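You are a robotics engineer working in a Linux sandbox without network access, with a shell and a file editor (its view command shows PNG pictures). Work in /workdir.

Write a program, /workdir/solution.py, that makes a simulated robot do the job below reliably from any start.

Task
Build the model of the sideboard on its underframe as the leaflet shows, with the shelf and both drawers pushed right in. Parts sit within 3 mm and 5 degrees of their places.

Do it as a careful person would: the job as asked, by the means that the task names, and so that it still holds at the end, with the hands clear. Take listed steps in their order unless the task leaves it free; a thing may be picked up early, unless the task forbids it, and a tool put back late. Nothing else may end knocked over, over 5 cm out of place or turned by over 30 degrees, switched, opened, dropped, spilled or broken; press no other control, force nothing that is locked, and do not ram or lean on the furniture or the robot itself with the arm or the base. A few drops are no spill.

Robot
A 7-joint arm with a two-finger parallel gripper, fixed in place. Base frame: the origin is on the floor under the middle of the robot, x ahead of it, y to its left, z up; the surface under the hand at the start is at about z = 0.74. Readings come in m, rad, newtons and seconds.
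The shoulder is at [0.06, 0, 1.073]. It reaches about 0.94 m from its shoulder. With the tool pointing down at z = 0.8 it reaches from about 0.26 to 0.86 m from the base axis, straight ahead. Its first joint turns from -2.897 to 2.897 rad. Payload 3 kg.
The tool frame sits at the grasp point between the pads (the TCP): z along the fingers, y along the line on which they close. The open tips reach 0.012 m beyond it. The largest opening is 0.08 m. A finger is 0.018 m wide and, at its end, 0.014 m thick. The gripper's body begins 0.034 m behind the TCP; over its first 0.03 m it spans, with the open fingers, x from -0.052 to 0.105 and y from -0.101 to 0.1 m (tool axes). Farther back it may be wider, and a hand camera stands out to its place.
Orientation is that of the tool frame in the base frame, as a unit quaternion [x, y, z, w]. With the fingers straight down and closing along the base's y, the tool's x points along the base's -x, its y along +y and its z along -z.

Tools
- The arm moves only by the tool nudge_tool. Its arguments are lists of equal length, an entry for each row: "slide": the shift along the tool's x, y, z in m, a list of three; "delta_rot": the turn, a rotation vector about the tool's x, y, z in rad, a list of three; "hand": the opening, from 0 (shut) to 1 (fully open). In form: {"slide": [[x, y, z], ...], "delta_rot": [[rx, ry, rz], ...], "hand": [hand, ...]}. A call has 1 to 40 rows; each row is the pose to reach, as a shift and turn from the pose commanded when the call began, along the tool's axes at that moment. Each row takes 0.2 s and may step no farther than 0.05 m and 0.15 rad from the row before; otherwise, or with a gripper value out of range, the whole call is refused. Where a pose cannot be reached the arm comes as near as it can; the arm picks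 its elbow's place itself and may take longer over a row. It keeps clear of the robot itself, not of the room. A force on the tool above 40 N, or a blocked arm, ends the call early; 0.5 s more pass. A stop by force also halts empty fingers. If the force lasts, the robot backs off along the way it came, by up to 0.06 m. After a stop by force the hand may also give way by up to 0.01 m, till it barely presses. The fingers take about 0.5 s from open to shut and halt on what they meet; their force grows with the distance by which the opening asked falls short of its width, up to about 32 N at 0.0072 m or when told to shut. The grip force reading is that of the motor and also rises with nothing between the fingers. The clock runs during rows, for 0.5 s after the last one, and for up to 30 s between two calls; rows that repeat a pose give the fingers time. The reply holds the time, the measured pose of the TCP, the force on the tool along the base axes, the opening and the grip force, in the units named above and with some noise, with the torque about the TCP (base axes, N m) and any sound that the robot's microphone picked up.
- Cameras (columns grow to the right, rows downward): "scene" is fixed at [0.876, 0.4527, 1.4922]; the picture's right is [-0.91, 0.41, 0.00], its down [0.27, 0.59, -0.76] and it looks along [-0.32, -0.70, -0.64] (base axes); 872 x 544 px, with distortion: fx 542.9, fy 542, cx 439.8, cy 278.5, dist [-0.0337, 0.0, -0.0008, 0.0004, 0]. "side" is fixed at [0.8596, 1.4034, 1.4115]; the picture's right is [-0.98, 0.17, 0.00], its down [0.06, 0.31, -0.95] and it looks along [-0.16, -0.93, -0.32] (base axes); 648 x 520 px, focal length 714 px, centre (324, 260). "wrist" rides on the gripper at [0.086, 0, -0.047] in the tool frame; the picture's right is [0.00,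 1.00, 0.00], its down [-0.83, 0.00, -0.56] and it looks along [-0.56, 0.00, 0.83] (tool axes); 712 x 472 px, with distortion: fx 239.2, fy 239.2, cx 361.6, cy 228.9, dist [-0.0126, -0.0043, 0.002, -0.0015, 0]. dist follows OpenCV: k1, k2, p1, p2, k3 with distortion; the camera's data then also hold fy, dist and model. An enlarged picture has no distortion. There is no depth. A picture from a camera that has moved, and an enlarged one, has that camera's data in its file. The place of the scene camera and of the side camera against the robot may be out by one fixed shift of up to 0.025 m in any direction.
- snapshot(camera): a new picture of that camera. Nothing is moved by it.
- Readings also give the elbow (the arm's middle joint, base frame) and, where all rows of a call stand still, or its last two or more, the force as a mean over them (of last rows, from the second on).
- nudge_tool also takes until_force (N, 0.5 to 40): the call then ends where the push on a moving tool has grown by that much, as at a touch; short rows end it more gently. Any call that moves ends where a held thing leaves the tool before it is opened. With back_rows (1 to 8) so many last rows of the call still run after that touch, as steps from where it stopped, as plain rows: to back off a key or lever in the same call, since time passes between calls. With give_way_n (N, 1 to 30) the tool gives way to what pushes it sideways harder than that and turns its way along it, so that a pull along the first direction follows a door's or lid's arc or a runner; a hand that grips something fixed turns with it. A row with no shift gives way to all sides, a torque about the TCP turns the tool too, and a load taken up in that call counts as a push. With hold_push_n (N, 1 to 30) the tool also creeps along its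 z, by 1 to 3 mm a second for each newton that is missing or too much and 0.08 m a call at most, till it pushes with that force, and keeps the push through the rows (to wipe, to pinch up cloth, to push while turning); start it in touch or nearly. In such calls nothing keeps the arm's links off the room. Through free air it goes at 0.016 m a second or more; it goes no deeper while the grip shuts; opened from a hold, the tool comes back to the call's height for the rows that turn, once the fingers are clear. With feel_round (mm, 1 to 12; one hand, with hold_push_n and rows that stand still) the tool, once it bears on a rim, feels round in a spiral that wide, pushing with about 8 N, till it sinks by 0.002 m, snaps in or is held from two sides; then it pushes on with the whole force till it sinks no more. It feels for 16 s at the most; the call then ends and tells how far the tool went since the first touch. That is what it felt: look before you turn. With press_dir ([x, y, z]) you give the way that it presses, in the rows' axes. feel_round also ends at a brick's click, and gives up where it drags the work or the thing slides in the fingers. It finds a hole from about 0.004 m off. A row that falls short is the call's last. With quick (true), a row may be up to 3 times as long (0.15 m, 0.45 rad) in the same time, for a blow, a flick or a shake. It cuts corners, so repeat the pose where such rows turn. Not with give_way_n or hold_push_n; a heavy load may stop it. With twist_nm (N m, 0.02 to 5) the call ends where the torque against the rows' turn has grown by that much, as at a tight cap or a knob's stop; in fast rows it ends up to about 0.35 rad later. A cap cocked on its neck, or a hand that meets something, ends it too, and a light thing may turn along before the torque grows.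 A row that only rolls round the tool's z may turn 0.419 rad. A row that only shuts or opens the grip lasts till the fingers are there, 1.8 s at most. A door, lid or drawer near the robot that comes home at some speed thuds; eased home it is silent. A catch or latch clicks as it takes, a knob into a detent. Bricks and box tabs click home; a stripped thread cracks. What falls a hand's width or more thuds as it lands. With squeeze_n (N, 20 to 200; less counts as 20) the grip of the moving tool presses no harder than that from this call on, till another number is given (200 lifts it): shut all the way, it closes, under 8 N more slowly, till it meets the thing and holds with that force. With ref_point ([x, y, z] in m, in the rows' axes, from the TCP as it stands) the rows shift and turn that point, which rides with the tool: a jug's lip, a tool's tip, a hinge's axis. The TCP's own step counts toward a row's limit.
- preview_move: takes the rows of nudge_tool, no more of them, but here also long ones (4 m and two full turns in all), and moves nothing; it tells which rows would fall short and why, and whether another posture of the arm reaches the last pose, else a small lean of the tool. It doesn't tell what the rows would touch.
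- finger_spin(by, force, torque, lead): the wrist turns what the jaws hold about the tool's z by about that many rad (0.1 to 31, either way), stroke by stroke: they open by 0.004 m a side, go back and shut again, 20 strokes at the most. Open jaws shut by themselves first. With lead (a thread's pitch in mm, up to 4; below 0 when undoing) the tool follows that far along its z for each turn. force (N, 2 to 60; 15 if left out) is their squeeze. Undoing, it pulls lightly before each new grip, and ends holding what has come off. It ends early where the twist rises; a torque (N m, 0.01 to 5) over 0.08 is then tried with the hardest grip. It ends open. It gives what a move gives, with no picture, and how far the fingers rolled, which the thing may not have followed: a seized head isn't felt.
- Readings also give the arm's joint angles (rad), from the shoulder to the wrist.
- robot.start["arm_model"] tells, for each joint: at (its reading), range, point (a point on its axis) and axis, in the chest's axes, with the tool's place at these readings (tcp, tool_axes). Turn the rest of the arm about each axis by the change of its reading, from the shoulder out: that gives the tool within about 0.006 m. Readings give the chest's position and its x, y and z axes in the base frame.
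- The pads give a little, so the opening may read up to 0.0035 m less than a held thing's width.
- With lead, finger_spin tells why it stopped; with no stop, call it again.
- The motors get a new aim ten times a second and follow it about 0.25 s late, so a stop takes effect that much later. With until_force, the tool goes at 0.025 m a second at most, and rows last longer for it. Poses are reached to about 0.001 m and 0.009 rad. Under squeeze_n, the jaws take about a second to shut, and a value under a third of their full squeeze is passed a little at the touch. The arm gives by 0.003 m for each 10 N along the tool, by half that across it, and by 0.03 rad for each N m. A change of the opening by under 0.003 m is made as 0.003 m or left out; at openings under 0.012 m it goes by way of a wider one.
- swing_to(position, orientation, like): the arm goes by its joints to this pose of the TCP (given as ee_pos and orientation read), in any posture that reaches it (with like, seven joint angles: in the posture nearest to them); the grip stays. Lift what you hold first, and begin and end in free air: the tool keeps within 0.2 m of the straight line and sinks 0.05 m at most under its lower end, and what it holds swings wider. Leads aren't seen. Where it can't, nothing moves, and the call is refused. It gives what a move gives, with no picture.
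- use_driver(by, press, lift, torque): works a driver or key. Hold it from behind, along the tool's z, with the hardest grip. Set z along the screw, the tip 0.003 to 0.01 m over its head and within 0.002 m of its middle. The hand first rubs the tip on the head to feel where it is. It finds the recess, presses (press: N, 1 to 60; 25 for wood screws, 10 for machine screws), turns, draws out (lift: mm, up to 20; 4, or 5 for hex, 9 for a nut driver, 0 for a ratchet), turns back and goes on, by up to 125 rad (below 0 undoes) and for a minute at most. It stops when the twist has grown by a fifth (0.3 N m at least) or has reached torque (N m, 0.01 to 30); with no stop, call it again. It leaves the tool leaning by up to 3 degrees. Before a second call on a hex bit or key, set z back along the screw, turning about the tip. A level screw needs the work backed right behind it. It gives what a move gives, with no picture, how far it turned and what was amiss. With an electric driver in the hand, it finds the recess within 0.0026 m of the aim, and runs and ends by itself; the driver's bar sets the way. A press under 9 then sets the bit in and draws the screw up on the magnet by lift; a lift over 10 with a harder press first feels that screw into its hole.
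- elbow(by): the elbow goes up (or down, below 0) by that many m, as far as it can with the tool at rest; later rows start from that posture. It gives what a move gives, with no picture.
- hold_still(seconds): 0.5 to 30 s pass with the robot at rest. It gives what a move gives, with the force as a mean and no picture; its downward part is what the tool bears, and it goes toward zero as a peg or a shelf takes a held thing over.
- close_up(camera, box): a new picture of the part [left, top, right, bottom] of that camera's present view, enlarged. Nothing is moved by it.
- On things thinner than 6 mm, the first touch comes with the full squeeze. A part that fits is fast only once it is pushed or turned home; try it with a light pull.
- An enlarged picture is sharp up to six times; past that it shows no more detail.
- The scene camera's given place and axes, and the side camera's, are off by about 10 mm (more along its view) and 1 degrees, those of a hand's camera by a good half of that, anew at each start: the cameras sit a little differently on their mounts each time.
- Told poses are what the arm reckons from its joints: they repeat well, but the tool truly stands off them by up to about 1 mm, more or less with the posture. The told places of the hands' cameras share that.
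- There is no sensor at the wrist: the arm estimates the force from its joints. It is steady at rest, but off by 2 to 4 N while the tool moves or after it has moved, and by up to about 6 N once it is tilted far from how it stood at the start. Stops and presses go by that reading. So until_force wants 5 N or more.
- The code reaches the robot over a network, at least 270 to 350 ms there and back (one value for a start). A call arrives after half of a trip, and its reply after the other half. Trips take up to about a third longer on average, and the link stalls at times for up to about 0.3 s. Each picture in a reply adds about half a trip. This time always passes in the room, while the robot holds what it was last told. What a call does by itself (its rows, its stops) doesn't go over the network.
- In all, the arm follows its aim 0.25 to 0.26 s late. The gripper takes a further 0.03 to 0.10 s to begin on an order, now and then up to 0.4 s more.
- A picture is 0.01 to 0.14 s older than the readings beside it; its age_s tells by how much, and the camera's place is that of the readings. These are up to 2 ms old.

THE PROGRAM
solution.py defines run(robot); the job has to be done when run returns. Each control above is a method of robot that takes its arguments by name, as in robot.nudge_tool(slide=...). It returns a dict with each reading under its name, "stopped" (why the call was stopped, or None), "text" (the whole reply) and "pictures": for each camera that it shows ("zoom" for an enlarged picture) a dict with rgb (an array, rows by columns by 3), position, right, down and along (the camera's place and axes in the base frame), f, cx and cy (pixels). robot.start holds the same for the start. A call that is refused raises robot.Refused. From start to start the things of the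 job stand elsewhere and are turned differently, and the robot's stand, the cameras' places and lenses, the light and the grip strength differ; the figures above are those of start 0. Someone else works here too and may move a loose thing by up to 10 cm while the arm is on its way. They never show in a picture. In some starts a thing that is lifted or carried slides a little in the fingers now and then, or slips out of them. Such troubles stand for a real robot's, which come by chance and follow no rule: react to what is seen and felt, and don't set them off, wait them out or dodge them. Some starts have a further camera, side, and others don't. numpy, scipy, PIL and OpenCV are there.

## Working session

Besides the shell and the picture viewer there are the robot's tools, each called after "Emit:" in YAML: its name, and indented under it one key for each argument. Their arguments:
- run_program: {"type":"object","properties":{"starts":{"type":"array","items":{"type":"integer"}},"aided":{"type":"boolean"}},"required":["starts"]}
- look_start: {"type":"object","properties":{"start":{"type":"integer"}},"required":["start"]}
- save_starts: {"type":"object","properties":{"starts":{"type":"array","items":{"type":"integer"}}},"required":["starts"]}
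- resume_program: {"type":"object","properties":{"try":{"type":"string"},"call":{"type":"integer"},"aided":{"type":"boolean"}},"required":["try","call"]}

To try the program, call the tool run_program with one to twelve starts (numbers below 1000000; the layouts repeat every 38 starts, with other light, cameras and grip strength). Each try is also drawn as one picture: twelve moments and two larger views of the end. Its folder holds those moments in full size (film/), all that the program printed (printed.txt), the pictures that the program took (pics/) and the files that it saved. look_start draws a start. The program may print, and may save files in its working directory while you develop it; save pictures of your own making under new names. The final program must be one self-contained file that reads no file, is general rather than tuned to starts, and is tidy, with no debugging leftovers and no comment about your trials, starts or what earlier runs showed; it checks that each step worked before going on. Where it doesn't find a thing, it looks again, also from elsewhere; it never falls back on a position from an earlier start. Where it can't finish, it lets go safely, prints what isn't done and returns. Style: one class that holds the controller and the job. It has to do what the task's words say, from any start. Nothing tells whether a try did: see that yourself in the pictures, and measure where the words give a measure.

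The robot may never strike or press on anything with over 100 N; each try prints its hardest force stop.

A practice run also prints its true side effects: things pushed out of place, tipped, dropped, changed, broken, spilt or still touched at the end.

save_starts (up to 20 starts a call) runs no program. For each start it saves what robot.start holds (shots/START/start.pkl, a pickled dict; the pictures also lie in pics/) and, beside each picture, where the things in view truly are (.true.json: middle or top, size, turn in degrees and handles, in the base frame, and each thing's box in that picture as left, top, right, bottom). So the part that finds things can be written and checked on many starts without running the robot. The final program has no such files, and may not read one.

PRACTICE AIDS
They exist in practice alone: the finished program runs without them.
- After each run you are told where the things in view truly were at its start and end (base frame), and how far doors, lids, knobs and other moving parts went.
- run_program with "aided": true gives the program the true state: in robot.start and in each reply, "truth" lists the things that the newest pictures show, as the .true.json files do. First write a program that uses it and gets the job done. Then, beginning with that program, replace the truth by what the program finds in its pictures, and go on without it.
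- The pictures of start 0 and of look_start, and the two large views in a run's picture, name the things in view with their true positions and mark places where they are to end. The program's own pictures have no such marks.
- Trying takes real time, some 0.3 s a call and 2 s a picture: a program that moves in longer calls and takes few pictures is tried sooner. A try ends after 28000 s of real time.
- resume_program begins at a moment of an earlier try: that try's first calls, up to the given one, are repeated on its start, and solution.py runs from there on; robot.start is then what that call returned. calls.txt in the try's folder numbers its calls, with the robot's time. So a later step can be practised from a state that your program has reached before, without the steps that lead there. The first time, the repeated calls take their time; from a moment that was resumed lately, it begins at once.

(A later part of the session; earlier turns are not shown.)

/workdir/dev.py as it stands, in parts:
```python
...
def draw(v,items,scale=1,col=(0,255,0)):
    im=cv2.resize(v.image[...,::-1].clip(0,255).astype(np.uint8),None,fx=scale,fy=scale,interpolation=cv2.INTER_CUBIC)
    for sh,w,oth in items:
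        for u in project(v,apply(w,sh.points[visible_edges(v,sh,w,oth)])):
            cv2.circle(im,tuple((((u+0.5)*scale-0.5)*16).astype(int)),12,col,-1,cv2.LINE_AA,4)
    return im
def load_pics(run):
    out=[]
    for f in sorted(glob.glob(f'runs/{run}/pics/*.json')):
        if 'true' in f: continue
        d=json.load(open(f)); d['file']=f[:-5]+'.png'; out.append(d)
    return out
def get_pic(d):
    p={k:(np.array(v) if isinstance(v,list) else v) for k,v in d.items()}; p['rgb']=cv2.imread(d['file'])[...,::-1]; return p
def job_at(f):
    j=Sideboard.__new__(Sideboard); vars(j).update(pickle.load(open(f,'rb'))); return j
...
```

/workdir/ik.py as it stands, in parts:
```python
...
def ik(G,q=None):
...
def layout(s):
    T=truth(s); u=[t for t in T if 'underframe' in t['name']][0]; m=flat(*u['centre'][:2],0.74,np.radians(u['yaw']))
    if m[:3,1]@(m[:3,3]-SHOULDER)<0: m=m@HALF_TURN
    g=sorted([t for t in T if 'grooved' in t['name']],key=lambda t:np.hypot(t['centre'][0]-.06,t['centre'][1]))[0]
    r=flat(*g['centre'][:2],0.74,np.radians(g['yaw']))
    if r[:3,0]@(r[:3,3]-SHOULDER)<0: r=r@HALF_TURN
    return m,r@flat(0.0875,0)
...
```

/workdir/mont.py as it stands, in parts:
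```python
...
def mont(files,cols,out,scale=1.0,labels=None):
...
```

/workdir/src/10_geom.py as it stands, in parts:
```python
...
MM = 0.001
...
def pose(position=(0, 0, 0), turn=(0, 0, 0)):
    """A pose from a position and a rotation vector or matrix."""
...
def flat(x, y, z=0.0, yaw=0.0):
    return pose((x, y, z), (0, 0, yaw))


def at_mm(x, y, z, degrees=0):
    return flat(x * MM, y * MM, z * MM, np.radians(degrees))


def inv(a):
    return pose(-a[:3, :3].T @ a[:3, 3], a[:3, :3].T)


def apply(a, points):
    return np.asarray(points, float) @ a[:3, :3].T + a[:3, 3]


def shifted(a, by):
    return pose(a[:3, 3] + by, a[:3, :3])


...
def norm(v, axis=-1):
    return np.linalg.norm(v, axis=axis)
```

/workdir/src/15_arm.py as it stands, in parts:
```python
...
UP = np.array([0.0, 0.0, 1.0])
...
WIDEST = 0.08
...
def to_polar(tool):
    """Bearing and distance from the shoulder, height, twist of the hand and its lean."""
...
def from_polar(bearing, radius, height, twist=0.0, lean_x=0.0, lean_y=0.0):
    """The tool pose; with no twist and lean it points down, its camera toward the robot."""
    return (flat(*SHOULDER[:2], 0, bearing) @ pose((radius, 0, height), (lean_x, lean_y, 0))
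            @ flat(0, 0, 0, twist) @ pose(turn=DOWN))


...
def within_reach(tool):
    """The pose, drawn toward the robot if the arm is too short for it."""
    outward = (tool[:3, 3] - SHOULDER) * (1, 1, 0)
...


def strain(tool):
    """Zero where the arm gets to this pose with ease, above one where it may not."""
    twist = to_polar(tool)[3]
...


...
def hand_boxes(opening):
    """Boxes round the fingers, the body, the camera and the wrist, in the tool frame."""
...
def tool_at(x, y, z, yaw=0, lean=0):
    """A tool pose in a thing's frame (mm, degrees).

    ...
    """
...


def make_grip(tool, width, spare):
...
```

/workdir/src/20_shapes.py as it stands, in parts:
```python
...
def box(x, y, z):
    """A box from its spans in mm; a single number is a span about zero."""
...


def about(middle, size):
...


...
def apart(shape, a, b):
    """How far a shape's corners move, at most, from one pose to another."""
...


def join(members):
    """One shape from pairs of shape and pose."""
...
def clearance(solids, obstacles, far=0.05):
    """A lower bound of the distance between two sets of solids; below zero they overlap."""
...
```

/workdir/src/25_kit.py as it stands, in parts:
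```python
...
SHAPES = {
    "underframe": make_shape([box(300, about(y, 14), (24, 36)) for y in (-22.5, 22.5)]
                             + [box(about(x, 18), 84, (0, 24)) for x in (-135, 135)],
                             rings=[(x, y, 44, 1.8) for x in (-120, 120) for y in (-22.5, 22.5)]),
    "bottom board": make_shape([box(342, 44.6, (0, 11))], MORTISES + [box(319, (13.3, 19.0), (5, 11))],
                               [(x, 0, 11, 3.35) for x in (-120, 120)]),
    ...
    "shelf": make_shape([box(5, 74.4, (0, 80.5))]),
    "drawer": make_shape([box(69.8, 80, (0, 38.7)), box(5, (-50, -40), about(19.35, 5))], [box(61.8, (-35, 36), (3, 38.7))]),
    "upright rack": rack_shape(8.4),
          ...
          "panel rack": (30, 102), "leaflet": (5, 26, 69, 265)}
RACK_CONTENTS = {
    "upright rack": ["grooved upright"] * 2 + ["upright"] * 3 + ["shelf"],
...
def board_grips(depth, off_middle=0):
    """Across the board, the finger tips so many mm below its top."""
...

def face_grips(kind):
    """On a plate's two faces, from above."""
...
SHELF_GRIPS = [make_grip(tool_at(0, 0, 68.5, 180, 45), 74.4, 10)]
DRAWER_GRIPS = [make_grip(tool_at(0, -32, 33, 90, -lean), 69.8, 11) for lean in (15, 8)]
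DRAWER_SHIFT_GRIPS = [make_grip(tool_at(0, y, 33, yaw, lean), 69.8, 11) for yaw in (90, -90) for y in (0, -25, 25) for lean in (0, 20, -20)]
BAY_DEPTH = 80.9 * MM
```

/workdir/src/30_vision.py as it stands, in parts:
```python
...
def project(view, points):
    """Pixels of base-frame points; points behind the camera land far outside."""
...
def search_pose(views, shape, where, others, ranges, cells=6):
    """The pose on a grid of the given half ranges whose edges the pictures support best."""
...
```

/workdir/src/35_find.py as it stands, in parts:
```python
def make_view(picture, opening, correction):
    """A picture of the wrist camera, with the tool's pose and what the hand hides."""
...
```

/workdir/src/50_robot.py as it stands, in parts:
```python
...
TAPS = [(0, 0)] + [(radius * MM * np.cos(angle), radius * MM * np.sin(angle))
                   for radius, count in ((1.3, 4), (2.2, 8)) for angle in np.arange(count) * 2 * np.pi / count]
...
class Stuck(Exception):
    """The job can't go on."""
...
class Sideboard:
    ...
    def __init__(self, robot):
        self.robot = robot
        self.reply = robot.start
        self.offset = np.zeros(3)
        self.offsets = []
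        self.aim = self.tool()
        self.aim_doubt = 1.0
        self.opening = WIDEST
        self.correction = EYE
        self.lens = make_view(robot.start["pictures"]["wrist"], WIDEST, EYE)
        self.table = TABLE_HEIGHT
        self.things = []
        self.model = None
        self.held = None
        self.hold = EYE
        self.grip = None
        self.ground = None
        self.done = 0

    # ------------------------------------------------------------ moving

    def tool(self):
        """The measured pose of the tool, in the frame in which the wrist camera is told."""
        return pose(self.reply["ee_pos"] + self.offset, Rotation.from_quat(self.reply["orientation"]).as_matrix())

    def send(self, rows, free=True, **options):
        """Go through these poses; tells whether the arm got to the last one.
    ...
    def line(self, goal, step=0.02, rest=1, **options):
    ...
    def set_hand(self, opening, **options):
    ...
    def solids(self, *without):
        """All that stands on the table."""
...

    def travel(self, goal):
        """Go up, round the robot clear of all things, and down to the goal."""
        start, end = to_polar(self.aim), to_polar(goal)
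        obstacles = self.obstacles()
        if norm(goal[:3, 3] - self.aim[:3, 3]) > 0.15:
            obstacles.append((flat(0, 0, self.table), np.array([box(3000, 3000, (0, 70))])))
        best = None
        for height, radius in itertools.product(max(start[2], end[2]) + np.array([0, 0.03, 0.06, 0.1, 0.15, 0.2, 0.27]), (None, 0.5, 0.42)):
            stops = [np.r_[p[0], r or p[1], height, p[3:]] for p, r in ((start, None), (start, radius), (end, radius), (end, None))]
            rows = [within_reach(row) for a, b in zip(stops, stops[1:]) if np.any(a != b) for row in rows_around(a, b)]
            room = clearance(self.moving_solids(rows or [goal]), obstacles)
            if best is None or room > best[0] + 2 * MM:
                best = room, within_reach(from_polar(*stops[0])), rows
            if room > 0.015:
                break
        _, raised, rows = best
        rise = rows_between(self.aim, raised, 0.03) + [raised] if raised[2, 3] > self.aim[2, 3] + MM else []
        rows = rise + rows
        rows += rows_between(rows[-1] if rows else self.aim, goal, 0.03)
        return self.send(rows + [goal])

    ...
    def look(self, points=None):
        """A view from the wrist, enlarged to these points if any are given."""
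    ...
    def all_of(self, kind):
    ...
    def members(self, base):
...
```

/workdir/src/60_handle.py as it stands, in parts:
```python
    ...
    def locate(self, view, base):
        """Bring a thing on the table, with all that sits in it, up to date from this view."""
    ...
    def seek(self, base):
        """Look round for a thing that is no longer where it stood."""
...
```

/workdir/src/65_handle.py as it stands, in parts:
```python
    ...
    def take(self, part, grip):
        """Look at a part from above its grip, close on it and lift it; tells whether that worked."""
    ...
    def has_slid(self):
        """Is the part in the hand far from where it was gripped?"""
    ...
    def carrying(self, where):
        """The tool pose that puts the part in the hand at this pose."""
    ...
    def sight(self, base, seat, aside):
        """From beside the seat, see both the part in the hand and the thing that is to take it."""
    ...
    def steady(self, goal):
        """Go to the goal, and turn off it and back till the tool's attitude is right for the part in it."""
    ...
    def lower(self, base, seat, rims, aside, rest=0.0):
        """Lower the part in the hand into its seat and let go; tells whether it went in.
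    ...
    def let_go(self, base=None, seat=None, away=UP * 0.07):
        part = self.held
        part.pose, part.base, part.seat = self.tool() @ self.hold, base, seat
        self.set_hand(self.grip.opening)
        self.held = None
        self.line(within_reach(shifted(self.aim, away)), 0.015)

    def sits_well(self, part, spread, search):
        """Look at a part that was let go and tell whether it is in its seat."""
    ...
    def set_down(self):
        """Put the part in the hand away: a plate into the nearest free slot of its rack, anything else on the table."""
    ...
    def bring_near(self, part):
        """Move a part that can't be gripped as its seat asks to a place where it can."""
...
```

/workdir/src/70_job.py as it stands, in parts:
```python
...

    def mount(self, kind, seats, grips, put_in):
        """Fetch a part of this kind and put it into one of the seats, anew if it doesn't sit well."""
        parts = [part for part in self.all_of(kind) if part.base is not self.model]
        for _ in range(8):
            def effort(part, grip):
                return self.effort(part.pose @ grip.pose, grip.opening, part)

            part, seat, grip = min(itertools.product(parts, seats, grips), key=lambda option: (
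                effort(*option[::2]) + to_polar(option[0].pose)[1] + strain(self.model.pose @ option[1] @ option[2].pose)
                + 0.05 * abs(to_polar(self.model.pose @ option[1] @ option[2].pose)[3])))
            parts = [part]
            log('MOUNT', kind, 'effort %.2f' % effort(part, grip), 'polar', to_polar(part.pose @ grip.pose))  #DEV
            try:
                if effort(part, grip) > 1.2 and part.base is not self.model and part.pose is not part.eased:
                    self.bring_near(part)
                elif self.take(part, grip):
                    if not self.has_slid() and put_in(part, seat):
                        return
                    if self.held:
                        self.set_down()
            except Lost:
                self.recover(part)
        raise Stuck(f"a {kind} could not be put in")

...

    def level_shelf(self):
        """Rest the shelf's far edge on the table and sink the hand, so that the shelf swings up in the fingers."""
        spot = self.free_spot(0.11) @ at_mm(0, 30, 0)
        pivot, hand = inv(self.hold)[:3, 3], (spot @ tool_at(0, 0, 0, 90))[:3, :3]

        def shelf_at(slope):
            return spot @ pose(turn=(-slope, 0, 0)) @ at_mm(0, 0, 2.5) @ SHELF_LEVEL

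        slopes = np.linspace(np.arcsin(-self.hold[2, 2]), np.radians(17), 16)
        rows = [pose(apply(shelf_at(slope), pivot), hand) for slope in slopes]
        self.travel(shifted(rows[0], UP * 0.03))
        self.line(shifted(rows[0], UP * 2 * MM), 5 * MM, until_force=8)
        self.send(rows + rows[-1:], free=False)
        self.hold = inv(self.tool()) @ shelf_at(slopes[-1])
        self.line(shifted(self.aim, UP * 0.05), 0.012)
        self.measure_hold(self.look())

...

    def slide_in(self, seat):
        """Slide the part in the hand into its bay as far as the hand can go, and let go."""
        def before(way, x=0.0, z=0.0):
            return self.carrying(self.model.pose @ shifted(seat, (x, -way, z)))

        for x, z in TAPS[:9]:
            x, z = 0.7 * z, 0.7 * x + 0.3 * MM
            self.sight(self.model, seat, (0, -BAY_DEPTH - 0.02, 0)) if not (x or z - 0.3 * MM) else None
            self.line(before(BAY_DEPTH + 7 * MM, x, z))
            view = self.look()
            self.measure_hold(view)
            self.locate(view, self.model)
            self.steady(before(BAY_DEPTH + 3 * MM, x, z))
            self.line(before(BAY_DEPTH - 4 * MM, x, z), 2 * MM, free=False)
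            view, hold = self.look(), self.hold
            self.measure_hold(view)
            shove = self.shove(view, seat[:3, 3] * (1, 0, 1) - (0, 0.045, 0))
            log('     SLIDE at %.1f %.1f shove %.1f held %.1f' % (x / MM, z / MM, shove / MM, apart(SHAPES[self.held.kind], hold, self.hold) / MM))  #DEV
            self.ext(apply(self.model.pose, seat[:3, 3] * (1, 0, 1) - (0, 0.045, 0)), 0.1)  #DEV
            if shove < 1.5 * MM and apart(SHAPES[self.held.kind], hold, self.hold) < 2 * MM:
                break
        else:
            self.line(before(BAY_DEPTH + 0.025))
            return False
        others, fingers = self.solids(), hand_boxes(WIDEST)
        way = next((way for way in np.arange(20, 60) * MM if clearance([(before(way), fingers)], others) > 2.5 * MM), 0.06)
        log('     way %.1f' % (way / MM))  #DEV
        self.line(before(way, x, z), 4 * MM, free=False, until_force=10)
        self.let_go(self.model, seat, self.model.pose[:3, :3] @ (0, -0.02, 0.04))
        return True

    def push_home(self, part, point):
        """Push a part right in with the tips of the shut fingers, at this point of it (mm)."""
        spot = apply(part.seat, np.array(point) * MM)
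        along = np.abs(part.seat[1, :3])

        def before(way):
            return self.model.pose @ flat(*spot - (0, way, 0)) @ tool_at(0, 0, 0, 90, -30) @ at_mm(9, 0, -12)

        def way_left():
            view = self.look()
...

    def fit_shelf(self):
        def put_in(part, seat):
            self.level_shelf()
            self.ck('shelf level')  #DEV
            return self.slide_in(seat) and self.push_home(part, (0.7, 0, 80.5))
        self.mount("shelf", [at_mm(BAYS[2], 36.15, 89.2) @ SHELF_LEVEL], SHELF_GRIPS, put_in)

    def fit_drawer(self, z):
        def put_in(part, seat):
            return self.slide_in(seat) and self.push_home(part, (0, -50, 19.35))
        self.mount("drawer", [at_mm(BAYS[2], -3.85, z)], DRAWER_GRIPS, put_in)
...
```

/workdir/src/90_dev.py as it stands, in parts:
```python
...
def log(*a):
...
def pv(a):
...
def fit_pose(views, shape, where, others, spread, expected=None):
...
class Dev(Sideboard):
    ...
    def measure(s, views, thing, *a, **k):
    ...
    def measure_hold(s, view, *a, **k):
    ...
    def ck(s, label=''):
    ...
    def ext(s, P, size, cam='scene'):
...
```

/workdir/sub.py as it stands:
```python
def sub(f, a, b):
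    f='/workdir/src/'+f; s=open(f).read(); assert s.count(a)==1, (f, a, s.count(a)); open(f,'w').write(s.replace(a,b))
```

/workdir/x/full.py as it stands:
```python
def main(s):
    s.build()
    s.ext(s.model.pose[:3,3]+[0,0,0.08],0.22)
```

View /workdir/v/a.png

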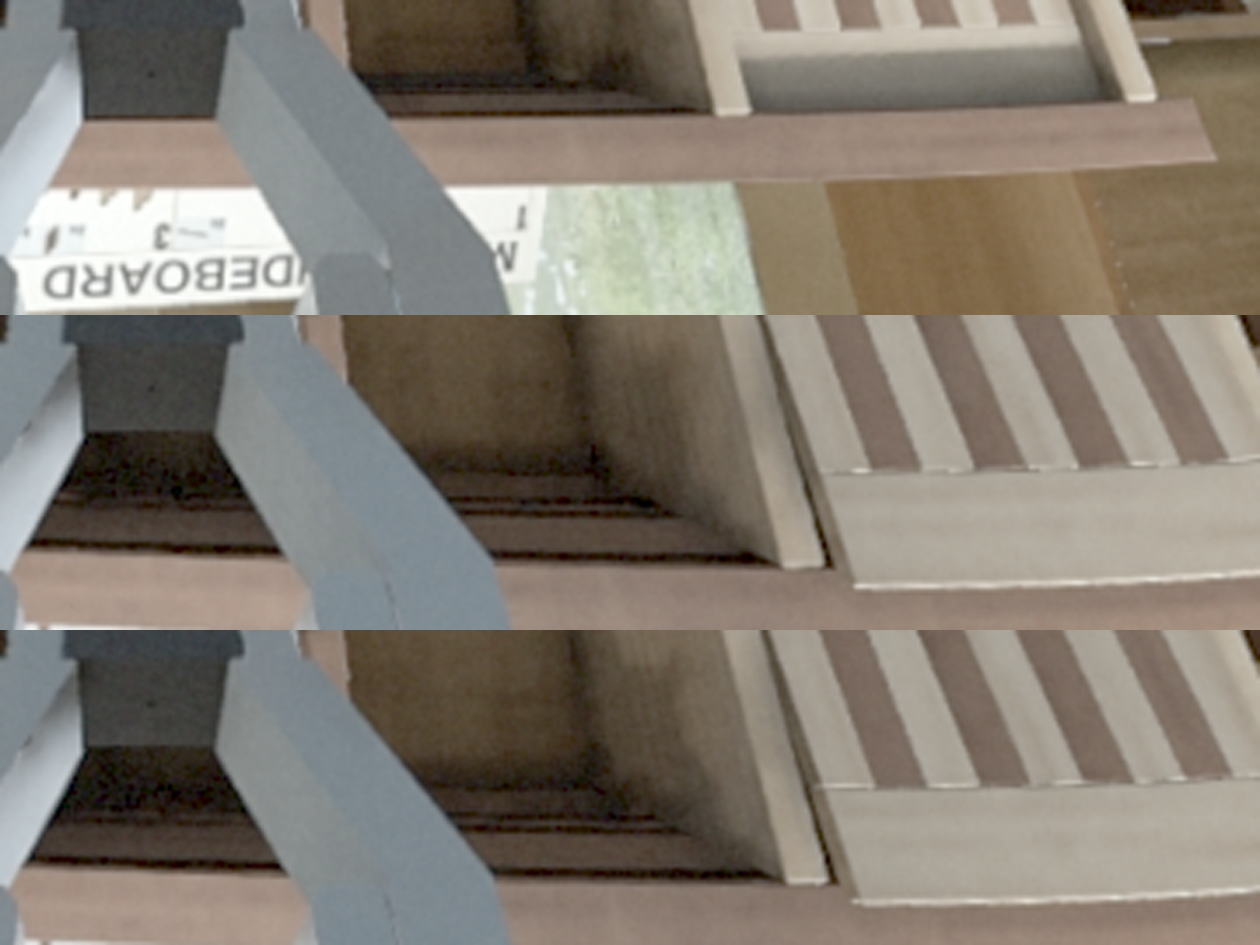

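```bash
cd /workdir && cat > q4.py <<'E'
from ik import *
j=job_at('runs/019_start0/ck0404.pkl') if 0 else None
for s in range(38):
    m,r=layout(s); o=[]
    for G in [m@at_mm(39,-3.85-w,z)@tool_at(0,-35,36,90,-18) for w,z in ((101,47),(88,47),(101,91.7))]+[m@at_mm(39,y,66)@tool_at(0,0,0,90,-30)@at_mm(9,0,-12) for y in (-100,-54)]+[m@at_mm(39,-130,110)@tool_at(0,0,0,90,-30)]:
        o.append('%5.2f/%d'%ik(G)[:2])
    if min(float(x.split('/')[0]) for x in o)<0.25: print(s,'r%.2f'%to_polar(m)[1],*o)
import glob
f=sorted(glob.glob('runs/019_start0/ck*.pkl'))[-1]; j=job_at(f); print(f)
ims=[]
for n in (458,460,470):
    d=[p for p in load_pics('019_start0') if f'/{n}_' in p['file']][0]; v=make_view(get_pic(d),0.08,j.correction)
    best=None
    for g in DRAWER_SHIFT_GRIPS+DRAWER_GRIPS:
      for up in (0,0.07):
        w=shifted(v.tool@inv(g.pose),-UP*up)
        if abs(w[2,2])<0.99: continue
        w=search_pose([v],SHAPES['drawer'],w,[],(6*MM,6*MM,4*MM,0,0,0.05),4); fit=fit_pose([v],SHAPES['drawer'],w,[],np.array([3*MM]*3+[0.02]*3))
        if best is None or fit.support>best.support: best=fit
    print(n,best.support)
    im=draw(v,[(SHAPES['drawer'],best.pose,[])],6); c=(project(v,apply(best.pose,[[0,-0.045,0.019]]))[0]*6).astype(int)
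    for y in (-48,-50,-52):
        for u in project(v,apply(best.pose,np.array([[x,y,19.35] for x in (-8,-6,6,8)])*MM)): cv2.circle(im,tuple(((u+0.5)*6-0.5).astype(int)),2,(0,0,255),-1)
    ims.append(im[max(0,c[1]-150):c[1]+150,max(0,c[0]-200):c[0]+200])
mont(ims,3,'v/a.png')
E
python3 q4.py
```

```text
0 r0.49  0.00/4  0.04/4 -0.17/4 -0.45/6 -0.14/6 -0.27/4
1 r0.49  0.39/4  0.42/4  0.12/4  0.25/5  0.00/6  0.26/5
2 r0.59  0.42/4  0.43/4  0.39/4  0.26/6  0.32/6 -0.18/7
3 r0.51  0.14/7  0.21/4  0.12/4 -0.14/6  0.04/6  0.01/4
4 r0.61  0.40/4  0.44/4  0.37/4  0.12/6  0.21/6  0.18/6
7 r0.48  0.35/4  0.38/4  0.12/4  0.28/5  0.35/5  0.33/4
8 r0.54  0.34/6  0.37/4  0.25/4  0.39/5  0.10/6  0.48/4
9 r0.53  0.40/4  0.41/4  0.25/4  0.46/5  0.11/6  0.44/4
10 r0.49  0.02/4  0.05/4 -0.12/4 -0.39/6 -0.09/6 -0.18/4
11 r0.55  0.28/7  0.36/7  0.28/4  0.12/7  0.27/6 -0.38/7
12 r0.57  0.41/4  0.42/4  0.34/4  0.11/6  0.17/6  0.57/4
14 r0.57  0.28/4  0.31/4  0.25/4  0.03/6  0.12/6  0.10/6
16 r0.55  0.22/4  0.25/4  0.20/4 -0.02/6  0.08/6  0.32/5
17 r0.62  0.39/4  0.43/4  0.37/4  0.13/6  0.22/6  0.20/6
18 r0.53  0.42/4  0.41/4  0.24/4  0.41/5  0.10/6  0.45/4
21 r0.56  0.31/4  0.33/4  0.27/4  0.04/6  0.12/6  0.41/5
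22 r0.55  0.20/4  0.23/4  0.17/4 -0.04/6  0.08/6  0.06/6
23 r0.53  0.42/4  0.41/4  0.25/4  0.43/5  0.11/6  0.45/4
24 r0.61  0.36/4  0.40/4  0.34/4  0.12/6  0.20/6  0.19/6
25 r0.60  0.35/4  0.39/4  0.35/4  0.14/6  0.22/6  0.21/6
26 r0.54  0.15/4  0.19/4  0.17/4 -0.10/6  0.06/6  0.06/6
28 r0.50  0.05/4  0.08/4  0.07/4 -0.27/6  0.00/6  0.00/6
29 r0.47 -0.17/4 -0.02/4  0.00/4 -0.45/4 -0.24/6 -0.48/4
30 r0.56  0.24/4  0.28/4  0.20/4  0.02/6  0.11/6  0.10/6
32 r0.55  0.35/7  0.37/4  0.28/4  0.19/7  0.23/6 -0.31/7
33 r0.45  0.24/4  0.27/4  0.07/4  0.31/4  0.44/4  0.21/4
35 r0.60  0.34/4  0.38/4  0.33/4  0.11/6  0.20/6  0.19/6
36 r0.51  0.08/7  0.12/7  0.15/4  0.24/4  0.09/6 -0.65/7
37 r0.54  0.20/4  0.24/4  0.19/4 -0.07/6  0.06/6  0.29/5
runs/019_start0/ck0404.pkl
458 0.877651003014077
460 0.8460125699712006
470 0.5284001513490036
```

View /workdir/v/a.png

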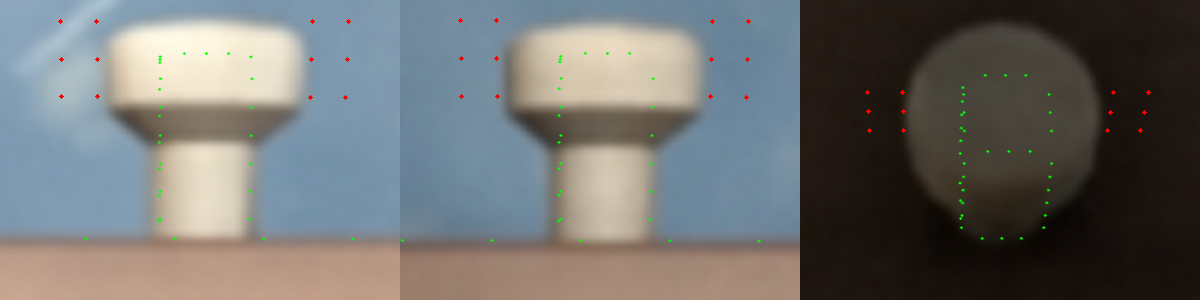

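```bash
cd /workdir && cat > e1.py <<'E'
from sub import sub
sub('25_kit.py','box(5, (-50, -40), about(19.35, 5))], [box(61.8, (-35, 36), (3, 38.7))]),','box(5.5, (-51.5, -40), about(19.35, 5.5))], [box(61.8, (-35, 36), (3, 38.7))]),')
sub('25_kit.py','DRAWER_GRIPS = [make_grip(tool_at(0, -32, 33, 90, -lean), 69.8, 11) for lean in (15, 8)]','DRAWER_GRIPS = [make_grip(tool_at(0, -34, 35, 90, -18), 69.8, 11)]')
sub('50_robot.py','''    def travel(self, goal):
        """Go up, round the robot clear of all things, and down to the goal."""
        start, end''','''    def unwind(self):
        """Swing the arm, high over the table, back into the posture with its elbow on top."""
        log('NOTE unwind', self.reply['joint angles'])  #DEV
        self.line(within_reach(shifted(self.aim, UP * max(0, 1.08 - self.aim[2, 3]))), 0.04, 0)
        bearing = to_polar(self.aim)[0]
        goal = from_polar(bearing, 0.4, 1.1)
        self.reply = self.robot.swing_to(position=(goal[:3, 3] - self.offset).tolist(), like=[bearing, -0.45, 0, 2.5, 0, 1.05, 0],
                                         orientation=Rotation.from_matrix(goal[:3, :3]).as_quat().tolist())
        self.aim, self.aim_doubt = self.tool(), 1.0

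    def travel(self, goal):
        """Go to a pose in free air, from a better posture if the arm has wound itself up."""
        if abs(self.reply["joint angles"][2]) > 1.1 and not self.held and norm(goal[:3, 3] - self.aim[:3, 3]) > 0.1:
            self.unwind()
        if not self.send(self.route(goal)):
            self.unwind()
            if not self.send(self.route(goal)) and norm(goal[:3, 3] - self.aim[:3, 3]) > 0.04:
                raise Stuck("the arm doesn't get to where it has to be")

    def route(self, goal):
        """Rows that go up, round the robot clear of all things, and down to the goal."""
        start, end''')
sub('50_robot.py','''        return self.send(rows + [goal])''','''        return rows + [goal]''')
sub('65_handle.py','''        self.set_hand(self.grip.opening)
        self.held = None
        self.line(within_reach(shifted(self.aim, away)), 0.015)
''','''        self.held = None
        if base is self.model and part.kind in PANELS:
            self.cage()
        self.set_hand(self.grip.opening)
        self.line(within_reach(shifted(self.aim, away)), 0.015)

    def cage(self):
        """Keep the fingers close beside a panel, without holding it, till it stands at rest."""
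        self.set_hand(8.5 * MM)
        self.send([self.aim] * 4, free=False)
''')
sub('25_kit.py','''RACK_CONTENTS = {''','''PANELS = ("wide panel", "narrow panel", "door")
RACK_CONTENTS = {''')
s=open('/workdir/src/70_job.py').read()
a=s.index('    def mount('); b=s.index('    def level_shelf')
s=s[:a]+'''    def mount(self, kind, seats, grips, put_in, prepare=None):
        """Fetch a part of this kind and put it into one of the seats, anew if it doesn't sit well."""
        parts = [part for part in self.all_of(kind) if part.base is not self.model]
        for _ in range(10):
            def effort(part, grip):
                return self.effort(part.pose @ grip.pose, grip.opening, part)

            part, seat, grip = min(itertools.product(parts, seats, grips), key=lambda option: (
                effort(*option[::2]) + to_polar(option[0].pose)[1] + strain(self.model.pose @ option[1] @ option[2].pose)
                + 0.05 * abs(to_polar(self.model.pose @ option[1] @ option[2].pose)[3])))
            parts = [part]
            log('MOUNT', kind, 'effort %.2f' % effort(part, grip), 'polar', to_polar(part.pose @ grip.pose))  #DEV
            misplaced = part.base is self.model
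            try:
                if effort(part, grip) > 1.2 and not misplaced and part.pose is not part.eased:
                    self.bring_near(part)
                    continue
                if prepare and not misplaced:
                    prepare()
                if self.take(part, grip) and not (misplaced or self.has_slid()) and put_in(part, seat):
                    return
                if self.held:
                    self.set_down()
            except Lost:
                self.recover(part)
        raise Stuck(f"a {kind} could not be put in")

    def recover(self, part):
        self.held = None  #DEV
        self.ck('lost'); self.look(); self.robot.snapshot(camera="scene"); self.ext(self.aim[:3, 3] * (1, 1, 0) + UP * self.table, 0.3)  #DEV
        raise Stuck(f"the {part.kind} slipped out of the fingers")

    def fit_board(self, kind, y):
        """The second board of a pair is let go early, since the first is in the fingers' way."""
        top, second = kind == "top board", y < 0
        seats = [at_mm(0, y, 133, yaw) for yaw in (0, 180)] if top else [at_mm(0, y, 36, 180 * second)]
        depth = 4.5 if second else 9

        def put_in(part, seat):
            return (self.lower(self.model, seat, (10.5 if top else 8,), (0, -95 - y, 0), depth + 0.3 if second else 0)
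                    and self.sits_well(part, (0.5, 0.5, 2, 10, 10, 4), (0, 0, 6, 0, 40, 0)))
        self.mount(kind, seats, board_grips(depth, 17 if top and not second else 0), put_in, (lambda: self.right_panels(y)) if top else None)

    def fit_upright(self, kind, x, yaws):
        def put_in(part, seat):
            return (self.lower(self.model, seat, (10.5,), (-11 if x > 0 else 11, 0, 0))
                    and self.sits_well(part, (0.5, 0.5, 1, 5, 15, 10), (0, 0, 0, 0, 80, 0)))
        self.mount(kind, [at_mm(x, 0, 36.5, yaw) for yaw in yaws], face_grips(kind), put_in)

    def fit_panel(self, kind, x, y, yaws):
        def stands(part):
            return self.sits_well(part, (0.5, 0.7, 1, 5, 15, 6), (0, 0, 0, 0, 130, 0))

        def put_in(part, seat):
            if not self.lower(self.model, seat, (92, 6), (0, -np.sign(y) * 11, 0)):
                return False
            if stands(part):
                return True
            self.stand_up(part)
            return stands(part)
        self.mount(kind, [at_mm(x, y, 41, yaw) for yaw in yaws], face_grips(kind), put_in)

    def stand_up(self, panel):
        """Bring a panel that leans in its groove upright between the fingers."""
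        log('NOTE stand up', panel.kind, pv(inv(self.model.pose @ panel.seat) @ panel.pose))  #DEV
        grip = min((panel.seat @ tool_at(0, 0, 90, yaw) for yaw in (90, -90)), key=lambda grip: abs(to_polar(self.model.pose @ grip)[3] - 0.5))
        self.opening = 0.034
        self.travel(shifted(self.model.pose @ grip, UP * 0.06))
        self.locate(self.look(), self.model)
        self.line(shifted(self.model.pose @ grip, UP * 0.025))
        if self.line(self.model.pose @ grip, 4 * MM, until_force=6):
            for opening in (0.028, 0.022, 0.016):
                self.set_hand(opening)
            self.cage()
            self.set_hand(0.014)
        self.line(shifted(self.aim, UP * 0.06), 0.015)

    def right_panels(self, y):
        """See to it that the panels on this side of the model stand straight, as the top board's groove asks."""
        panels = [part for part in self.members(self.model) if part.kind in PANELS and part.seat[1, 3] * y > 0]
        for _ in range(4):
            self.travel(within_reach(self.model.pose @ tool_at(0, 1.7 * y + 20, 250, 90)))
            view = self.look()
            for part in panels:
                part.pose = self.model.pose @ part.seat
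            if not self.locate(view, self.model):
                self.seek(self.model)
                continue
            fits = [self.measure([view], part, np.array([0.5, 0.7, 1, 5, 15, 6]) * MM, (0, 0, 0, 0, 0.13, 0)) for part in panels]
            leaning = [part for part, fit in zip(panels, fits) if apart(SHAPES[part.kind], fit.pose, part.pose) > 2.5 * MM]
            log('NOTE panels', ' '.join('%.1f/%.2f' % (apart(SHAPES[part.kind], fit.pose, part.pose) / MM, fit.support) for part, fit in zip(panels, fits)))  #DEV
            if not leaning:
                return
            for part in leaning:
                self.stand_up(part)
        raise Stuck("the panels don't stand straight")

'''+s[b:]
a=s.index('    def slide_in('); b=s.index('    def fit_shelf')
s=s[:a]+'''    def slide_in(self, seat):
        """Slide the part in the hand into its bay as far as the hand can go, and let go."""
        def before(way):
            return self.carrying(self.model.pose @ shifted(seat, (0.7 * aside, -way, 0.7 * up + 0.3 * MM)))

        self.sight(self.model, seat, (0, -BAY_DEPTH - 0.02, 0))
        for up, aside in TAPS[:9]:
            self.line(before(BAY_DEPTH + 7 * MM), 5 * MM)
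            view = self.look()
            self.measure_hold(view)
            self.locate(view, self.model)
            self.steady(before(BAY_DEPTH + 3 * MM))
            self.line(before(BAY_DEPTH - 4 * MM), 2 * MM, free=False)
            view, hold = self.look(), self.hold
            self.measure_hold(view)
            shove = self.shove(view, seat[:3, 3] * (1, 0, 1) - (0, 0.045, 0))
            log('     SLIDE at %.1f %.1f shove %.1f held %.1f' % (aside / MM, up / MM, shove / MM, apart(SHAPES[self.held.kind], hold, self.hold) / MM))  #DEV
            self.ext(apply(self.model.pose, seat[:3, 3] * (1, 0, 1) - (0, 0.045, 0)), 0.1)  #DEV
            if shove < 1.5 * MM and apart(SHAPES[self.held.kind], hold, self.hold) < 2 * MM:
                break
        else:
            self.line(before(BAY_DEPTH + 0.025), 5 * MM)
            return False
        others, fingers = self.solids(), hand_boxes(WIDEST)
        way = next((way for way in np.arange(20, 60) * MM if clearance([(before(way), fingers)], others) > 2.5 * MM), 0.06)
        log('     way %.1f' % (way / MM))  #DEV
        self.line(before(way), 4 * MM, free=False, until_force=10)
        self.let_go(self.model, seat, self.model.pose[:3, :3] @ (0, -0.02, 0.04))
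        return True

    def push_home(self, part, point):
        """Push a part right in with the tips of the shut fingers at this point of it (mm), watching the model."""
        spot = apply(part.seat, np.array(point) * MM)
        along = np.abs(part.seat[1, :3])

        def before(way):
            return self.model.pose @ flat(*spot - (0, way, 0)) @ tool_at(0, 0, 0, 90, -30) @ at_mm(9, 0, -12)

        def way_left(about_way):
            self.line(shifted(before(about_way + 0.015), UP * 0.035))
            part.pose = self.model.pose @ shifted(part.seat, (0, -about_way, 0))
            view = self.look()
            if not self.locate(view, self.model):
                self.seek(self.model)
                return way_left(about_way)
            part.pose = self.measure([view], part, np.r_[0.5 * MM + 4 * MM * along, 0.01, 0.01, 0.01], np.r_[6 * MM * along, 0, 0, 0]).pose
            log('     WAY %s' % pv(inv(self.model.pose) @ part.pose @ inv(part.seat)))  #DEV
            return (part.seat - inv(self.model.pose) @ part.pose)[1, 3]

        self.opening = 0
        left = way_left((part.seat - inv(self.model.pose) @ part.pose)[1, 3])
        for beyond in (0.7, 1.5, 2.3, 2.3):
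            self.line(before(left + 0.01))
            for way in np.linspace(left, -beyond * MM, 2 + int(abs(left) / (7 * MM)))[1:]:
                self.line(before(way), 2.5 * MM, free=False, until_force=12)
                part.pose = self.model.pose @ shifted(part.seat, (0, -way, 0))
                if way > 0 and self.shove(self.look(), spot) > 2.5 * MM:
                    log('NOTE shoved at %.1f' % (way / MM))  #DEV
                    break
            self.ext(apply(self.model.pose, spot), 0.1)  #DEV
            self.line(before(way + 6 * MM), 2 * MM, 0, free=False)
            left = way_left(max(way, 0))
            if abs(left) < 1.4 * MM:
                part.pose = self.model.pose @ part.seat
                return True
        raise Stuck(f"the {part.kind} doesn't go right in")

'''+s[b:]
s=s.replace('(0, -50, 19.35)','(0, -51.5, 19.35)')
open('/workdir/src/70_job.py','w').write(s)
E
python3 e1.py && python3 build.py x/full.py && grep CK runs/019_start0/log.txt | tail -5
```

```text
CK 328 done 13 real 1072
CK 347 done 14 real 1158
CK 374 done 15 real 1278
CK 386 shelf level real 1347
CK 404 done 16 real 1455
```

Emit:
resume_program:
  try: "019_start0"
  call: 404

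```text
start 0: the program ran to its end; ended at 1020 s after 123 calls; force stops 0; side effects: none; picture: runs/021_start0/film.png
truly, at the start (base frame, m): model underframe middle [0.464, -0.271, 0.762], turned 49.0 degrees; bottom board middle [0.548, -0.023, 0.746], turned -136.0 degrees; top board middle [0.483, 0.018, 0.746], turned -137.0 degrees; bottom board middle [0.23, -0.359, 0.746], turned 48.0 degrees; top board middle [0.189, -0.275, 0.746], turned -132.0 degrees; upright middle [0.835, -0.076, 0.801], turned 156.0 degrees; upright middle [0.867, -0.09, 0.801], turned 156.0 degrees; grooved upright middle [0.771, -0.048, 0.801], turned 156.0 degrees; grooved upright middle [0.803, -0.062, 0.801], turned 156.0 degrees; upright middle [0.899, -0.105, 0.801], turned 156.0 degrees; wide back panel middle [0.269, -0.612, 0.795], turned -157.0 degrees; narrow back panel middle [0.282, -0.644, 0.795], turned -157.0 degrees; narrow back panel middle [0.296, -0.676, 0.795], turned -157.0 degrees; wide back panel middle [0.31, -0.708, 0.795], turned -157.0 degrees; striped model door middle [0.241, -0.547, 0.795], turned -157.0 degrees; striped model door middle [0.255, -0.58, 0.795], turned -157.0 degrees
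truly, at the end (base frame, m): model underframe middle [0.464, -0.273, 0.762], turned 49.0 degrees; bottom board middle [0.447, -0.259, 0.781], turned -131.0 degrees; top board middle [0.446, -0.259, 0.878], turned -130.0 degrees; bottom board middle [0.481, -0.288, 0.781], turned 49.0 degrees; top board middle [0.48, -0.288, 0.878], turned 50.0 degrees; upright middle [0.514, -0.214, 0.83], turned 50.0 degrees; upright middle [0.569, -0.149, 0.83], turned -131.0 degrees; grooved upright middle [0.464, -0.273, 0.83], turned -131.0 degrees; grooved upright middle [0.413, -0.333, 0.83], turned 49.0 degrees; upright middle [0.358, -0.397, 0.83], turned 49.0 degrees; wide back panel middle [0.571, -0.208, 0.828], turned 50.0 degrees; narrow back panel middle [0.518, -0.269, 0.828], turned 50.0 degrees; narrow back panel middle [0.468, -0.329, 0.828], turned 49.0 degrees; wide back panel middle [0.414, -0.39, 0.828], turned -131.0 degrees; striped model door middle [0.512, -0.157, 0.828], turned -131.0 degrees; striped model door middle [0.355, -0.34, 0.828], turned -131.0 degrees
Stopped: a drawer could not be put in. Not done: lower drawer, upper drawer.
```

```bash
cd /workdir && head -70 runs/021_start0/log.txt | cut -c1-190
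```

```text
resumed /workdir/runs/019_start0/ck0404.pkl
STEP 16 lower drawer
MOUNT drawer effort 9.97 polar [-0.2   0.59  0.77 -0.95 -0.25 -0.18]
NOTE unwind [-2.398, 0.578, 1.408, 2.761, -2.178, 0.426, 1.677]
 405 t791 send n6  err [0.37 0.24 -161.08 | 2.0 1.0 5.4] F[1.8, -1.0, 2.4] q-2.9,0.5,1.9,2.8,-1.8,0.3,1.4 w80.1  MISS
       {'out of reach, approached as far as the arm can': "row 2 (row 2: the arm would meet the robot's body; short by 0.011 m and 0.0 rad)"}
 407 t800 send n18  err [0.08 -1.34 -1.06 | -1.4 -0.9 -1.9] F[2.0, 1.3, 2.5] q-0.5,0.7,0.1,1.7,0.2,1.0,0.7 w80.1  
 408 look f239 off [0.34 -0.06 -0.10 | -1.0 -1.4 -1.1]
     measure drawer+ sup 0.86 n247 d [-0.65 -0.08 -0.49 | 0.4 -0.7 -0.5] doubt [0.08 0.1  0.16 1.87 1.89 2.05]
 409 t802 send n4  err [0.42 0.34 0.10 | 0.9 -2.5 -1.6] F[3.1, 2.1, 2.4] q-0.4,0.8,0.1,1.7,0.2,1.0,0.7 w80.1  
 410 t805 send n8 {'until_force': 9} err [0.22 0.44 0.33 | 0.9 -2.5 -1.6] F[2.6, 0.4, 2.3] q-0.4,0.8,0.1,1.7,0.2,0.9,0.7 w80.1  
 411 t807 send n1  err [0.06 0.32 0.04 | 0.7 -1.9 -1.2] F[2.66, 0.32, 2.3] q-0.4,0.8,0.1,1.7,0.2,0.9,0.7 w69.2  
 412 t809 send n6  err [0.16 0.12 0.64 | 1.4 2.8 -1.6] F[2.5, -0.2, 0.4] q-0.4,0.7,0.1,1.7,0.2,1.0,0.7 w69.2 [-218.06 62.21 49.32 | -4.0 -3.4 -438.0] 
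 413 look f239 off [-0.04 -0.32 0.47 | 1.7 -0.9 -1.4]
     kept 0.88 [-0.01 0.29 -0.25 | 1.1 -8.4 -2.2]
     hold sup 0.88 n271 d(tool) [-0.01 0.29 -0.25 | 1.1 -8.4 -2.2] doubt [0.02 0.04 0.03 1.05 0.89 0.83]
 414 t815 send n20  err [0.27 -0.04 -0.46 | 1.7 2.6 -4.6] F[1.6, 0.8, 1.7] q-0.2,0.7,0.3,1.8,-0.2,1.1,0.1 w69.2  
 415 look f239 off [0.43 -0.12 -0.15 | 1.8 -0.5 -0.5]
     kept 0.86 [0.01 0.08 -0.05 | 2.3 1.8 -1.5]
     hold sup 0.86 n236 d(tool) [0.01 0.08 -0.05 | 2.3 1.8 -1.5] doubt [0.03 0.04 0.03 1.04 1.12 0.85]
 416 t818 send n11 {'until_force': 7} err [-0.39 -0.38 -0.16 | 0.1 6.3 -2.4] F[3.3, -2.2, 3.0] q-0.2,0.7,0.3,1.8,-0.2,1.0,0.1 w69.2  
 417 t820 send n1  err [-0.39 -0.38 -0.06 | 0.1 6.3 -2.4] F[3.28, -2.19, 3.3] q-0.2,0.7,0.3,1.8,-0.2,1.0,0.1 w80.1  
 418 t822 send n6  err [0.21 -0.28 0.14 | 0.1 4.4 -2.4] F[1.5, 0.8, 1.4] q-0.2,0.6,0.3,1.8,-0.2,1.1,0.1 w80.1  
MOUNT drawer effort 0.03 polar [ 0.01  0.52  0.78  0.   -0.   -0.31]
 419 t825 send n11  err [-0.46 -0.36 0.59 | -3.9 2.9 4.8] F[2.7, -0.6, 2.2] q-0.2,0.3,0.1,2.5,-0.4,0.0,0.3 w80.1  
 420 look f239 off [0.25 0.22 0.29 | 2.2 0.4 -2.2]
     measure drawer+ sup 0.86 n269 d [0.38 0.03 -0.79 | 1.5 -0.7 -3.3] doubt [0.08 0.18 0.13 1.52 1.81 2.33]
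 421 t827 send n4  err [0.11 -0.31 0.19 | -0.2 2.5 2.5] F[2.3, 0.5, 1.6] q-0.0,0.4,-0.0,2.5,-0.4,-0.1,0.3 w80.1  
 422 t829 send n7 {'until_force': 9} err [0.01 -0.81 -0.07 | -0.2 2.5 2.5] F[2.6, -0.8, 1.5] q0.0,0.5,-0.1,2.5,-0.4,-0.2,0.3 w80.1  
 423 t831 send n1  err [-0.09 -0.62 -0.06 | -0.2 2.2 2.2] F[2.37, -0.93, 1.67] q0.0,0.5,-0.1,2.5,-0.4,-0.2,0.3 w69.2  
 424 t833 send n6  err [-0.19 -0.22 -0.26 | -0.2 2.2 2.2] F[2.1, 0.1, -0.4] q-0.1,0.4,0.0,2.5,-0.4,-0.0,0.3 w69.2  
 425 look f239 off [-0.04 0.45 -0.12 | 1.3 -1.6 -1.9]
     kept 0.63 [-0.67 0.21 -0.25 | -1.1 9.6 1.1]
     hold sup 0.79 n203 d(tool) [-4.71 0.04 2.32 | -1.3 134.3 0.8] doubt [0.11 0.14 0.05 0.93 0.63 1.38]
 426 t837 send n8  err [-0.13 0.12 0.10 | -4.1 -1.8 -0.0] F[0.5, -0.6, 2.8] q0.2,0.4,-0.3,2.6,-0.4,-0.3,0.4 w69.2  
 427 look f239 off [0.05 0.06 0.25 | 0.6 0.3 -0.3]
     kept 0.78 [0.00 0.16 -0.04 | 0.8 0.2 -0.1]
     hold sup 0.78 n203 d(tool) [0.00 0.16 -0.04 | 0.8 0.2 -0.1] doubt [0.09 0.15 0.06 1.01 0.6  1.33]
 428 t840 send n11 {'until_force': 7} err [0.14 -0.14 -0.26 | -4.9 -1.6 -0.3] F[0.6, 0.4, 1.7] q0.2,0.6,-0.3,2.5,-0.4,-0.4,0.4 w69.2  
 429 t842 send n1  err [0.14 -0.14 -0.06 | -4.9 -1.6 -0.3] F[0.55, 0.41, 2.0] q0.2,0.6,-0.3,2.5,-0.4,-0.4,0.4 w80.1  
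 430 t844 send n6  err [-0.66 -0.54 0.04 | -4.9 -1.6 -0.3] F[2.0, -1.2, 1.8] q0.2,0.3,-0.3,2.6,-0.5,-0.2,0.4 w80.1  
MOUNT drawer effort 0.03 polar [ 0.01  0.52  0.78  0.   -0.   -0.31]
 431 t846 send n7  err [-0.08 -0.08 -0.71 | -0.9 -1.0 -0.8] F[1.9, 0.2, 2.5] q-0.3,0.3,0.2,2.5,-0.6,0.0,0.5 w80.1  
 432 look f239 off [-0.04 0.03 -0.29 | -0.1 -0.5 -1.3]
     measure drawer+ sup 0.85 n270 d [0.56 -2.95 -0.53 | 1.5 -0.7 7.7] doubt [0.08 0.17 0.13 1.51 1.81 2.19]
 433 t849 send n4  err [0.19 -0.41 -0.03 | 0.5 2.4 -0.3] F[2.4, 0.8, 1.2] q-0.1,0.4,-0.0,2.5,-0.7,-0.1,0.6 w80.1  
 434 t851 send n7 {'until_force': 9} err [-0.21 -0.51 -0.10 | 0.5 2.4 -0.3] F[0.3, 0.1, 1.6] q-0.0,0.5,-0.1,2.4,-0.7,-0.1,0.6 w80.1  
 435 t853 send n1  err [-0.30 -0.37 0.01 | 0.4 0.3 -0.3] F[0.34, -0.12, 2.18] q-0.0,0.5,-0.1,2.4,-0.7,-0.1,0.6 w69.2  
 436 t855 send n6  err [0.50 -0.37 -0.29 | 0.4 2.3 -0.3] F[1.9, 0.9, -0.1] q-0.2,0.4,0.1,2.5,-0.6,-0.0,0.5 w69.2  
 437 look f239 off [0.39 0.18 0.08 | 0.5 -0.6 -1.2]
     kept 0.63 [-0.59 0.20 -0.27 | 0.3 7.8 0.3]
     hold sup 0.79 n204 d(tool) [-4.59 0.04 2.24 | -0.3 132.4 0.3] doubt [0.11 0.14 0.05 0.93 0.63 1.38]
 438 t859 send n9  err [-0.03 0.19 -0.22 | -0.9 0.3 -1.0] F[1.9, 1.5, 1.2] q0.3,0.5,-0.5,2.5,-0.8,-0.3,0.8 w69.2  
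 439 look f239 off [0.11 0.09 0.09 | 0.4 -0.2 -1.9]
     kept 0.78 [0.10 0.30 -0.19 | 4.6 -1.4 -1.4]
     hold sup 0.78 n203 d(tool) [0.10 0.30 -0.19 | 4.6 -1.4 -1.4] doubt [0.09 0.15 0.06 1.03 0.63 1.33]
 440 t863 send n11 {'until_force': 7} err [0.19 -0.06 0.01 | -5.7 -1.1 -1.7] F[1.5, -0.8, 0.3] q0.4,0.6,-0.5,2.5,-0.7,-0.4,0.7 w69.2  
 441 t864 send n1  err [0.19 -0.06 0.21 | -5.7 -1.1 -1.7] F[1.42, -0.76, 0.69] q0.4,0.6,-0.5,2.5,-0.7,-0.4,0.7 w80.1  
 442 t866 send n6  err [0.09 -0.36 0.01 | -5.7 -1.1 -1.7] F[2.3, 0.2, 1.8] q0.2,0.3,-0.4,2.5,-0.9,-0.2,0.8 w80.1  
MOUNT drawer effort 0.03 polar [ 0.01  0.52  0.78  0.   -0.   -0.31]
 443 t868 send n7  err [-0.16 0.05 -0.18 | -0.6 1.0 -2.8] F[0.6, -0.7, 2.4] q-0.5,0.3,0.3,2.5,-0.8,0.1,0.6 w80.1  
 444 look f239 off [-0.13 -0.06 0.42 | -0.2 -0.2 -2.7]
     measure drawer+ sup 0.85 n269 d [0.17 -2.19 -0.80 | 1.8 -0.7 -5.8] doubt [0.08 0.18 0.13 1.51 1.81 2.22]
 445 t871 send n4  err [0.29 -0.54 0.04 | 0.1 2.8 3.1] F[1.7, 0.1, 3.2] q-0.2,0.5,0.0,2.4,-1.0,-0.0,0.8 w80.1  
 446 t873 send n7 {'until_force': 9} err [0.09 -0.04 -0.10 | 0.1 2.8 3.1] F[3.2, 1.9, 2.8] q-0.1,0.5,-0.1,2.4,-1.1,-0.1,0.9 w80.1  
 447 t875 send n1  err [0.09 0.06 -0.09 | -1.9 2.6 2.6] F[3.26, 1.81, 2.47] q-0.1,0.5,-0.1,2.4,-1.1,-0.1,0.9 w69.4  
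 448 t877 send n6  err [-0.51 0.16 0.21 | 0.1 2.6 2.9] F[1.9, -0.9, 2.2] q-0.4,0.4,0.2,2.4,-0.9,0.0,0.7 w69.4  
 449 look f239 off [-0.07 -0.18 -0.09 | 0.3 0.4 -2.7]
     kept 0.67 [-0.59 0.22 -0.37 | -2.1 10.2 1.9]
     hold sup 0.80 n120 d(tool) [-5.10 0.04 2.64 | -1.3 150.6 1.2] doubt [0.16 0.15 0.08 0.98 4.7  1.39]
```

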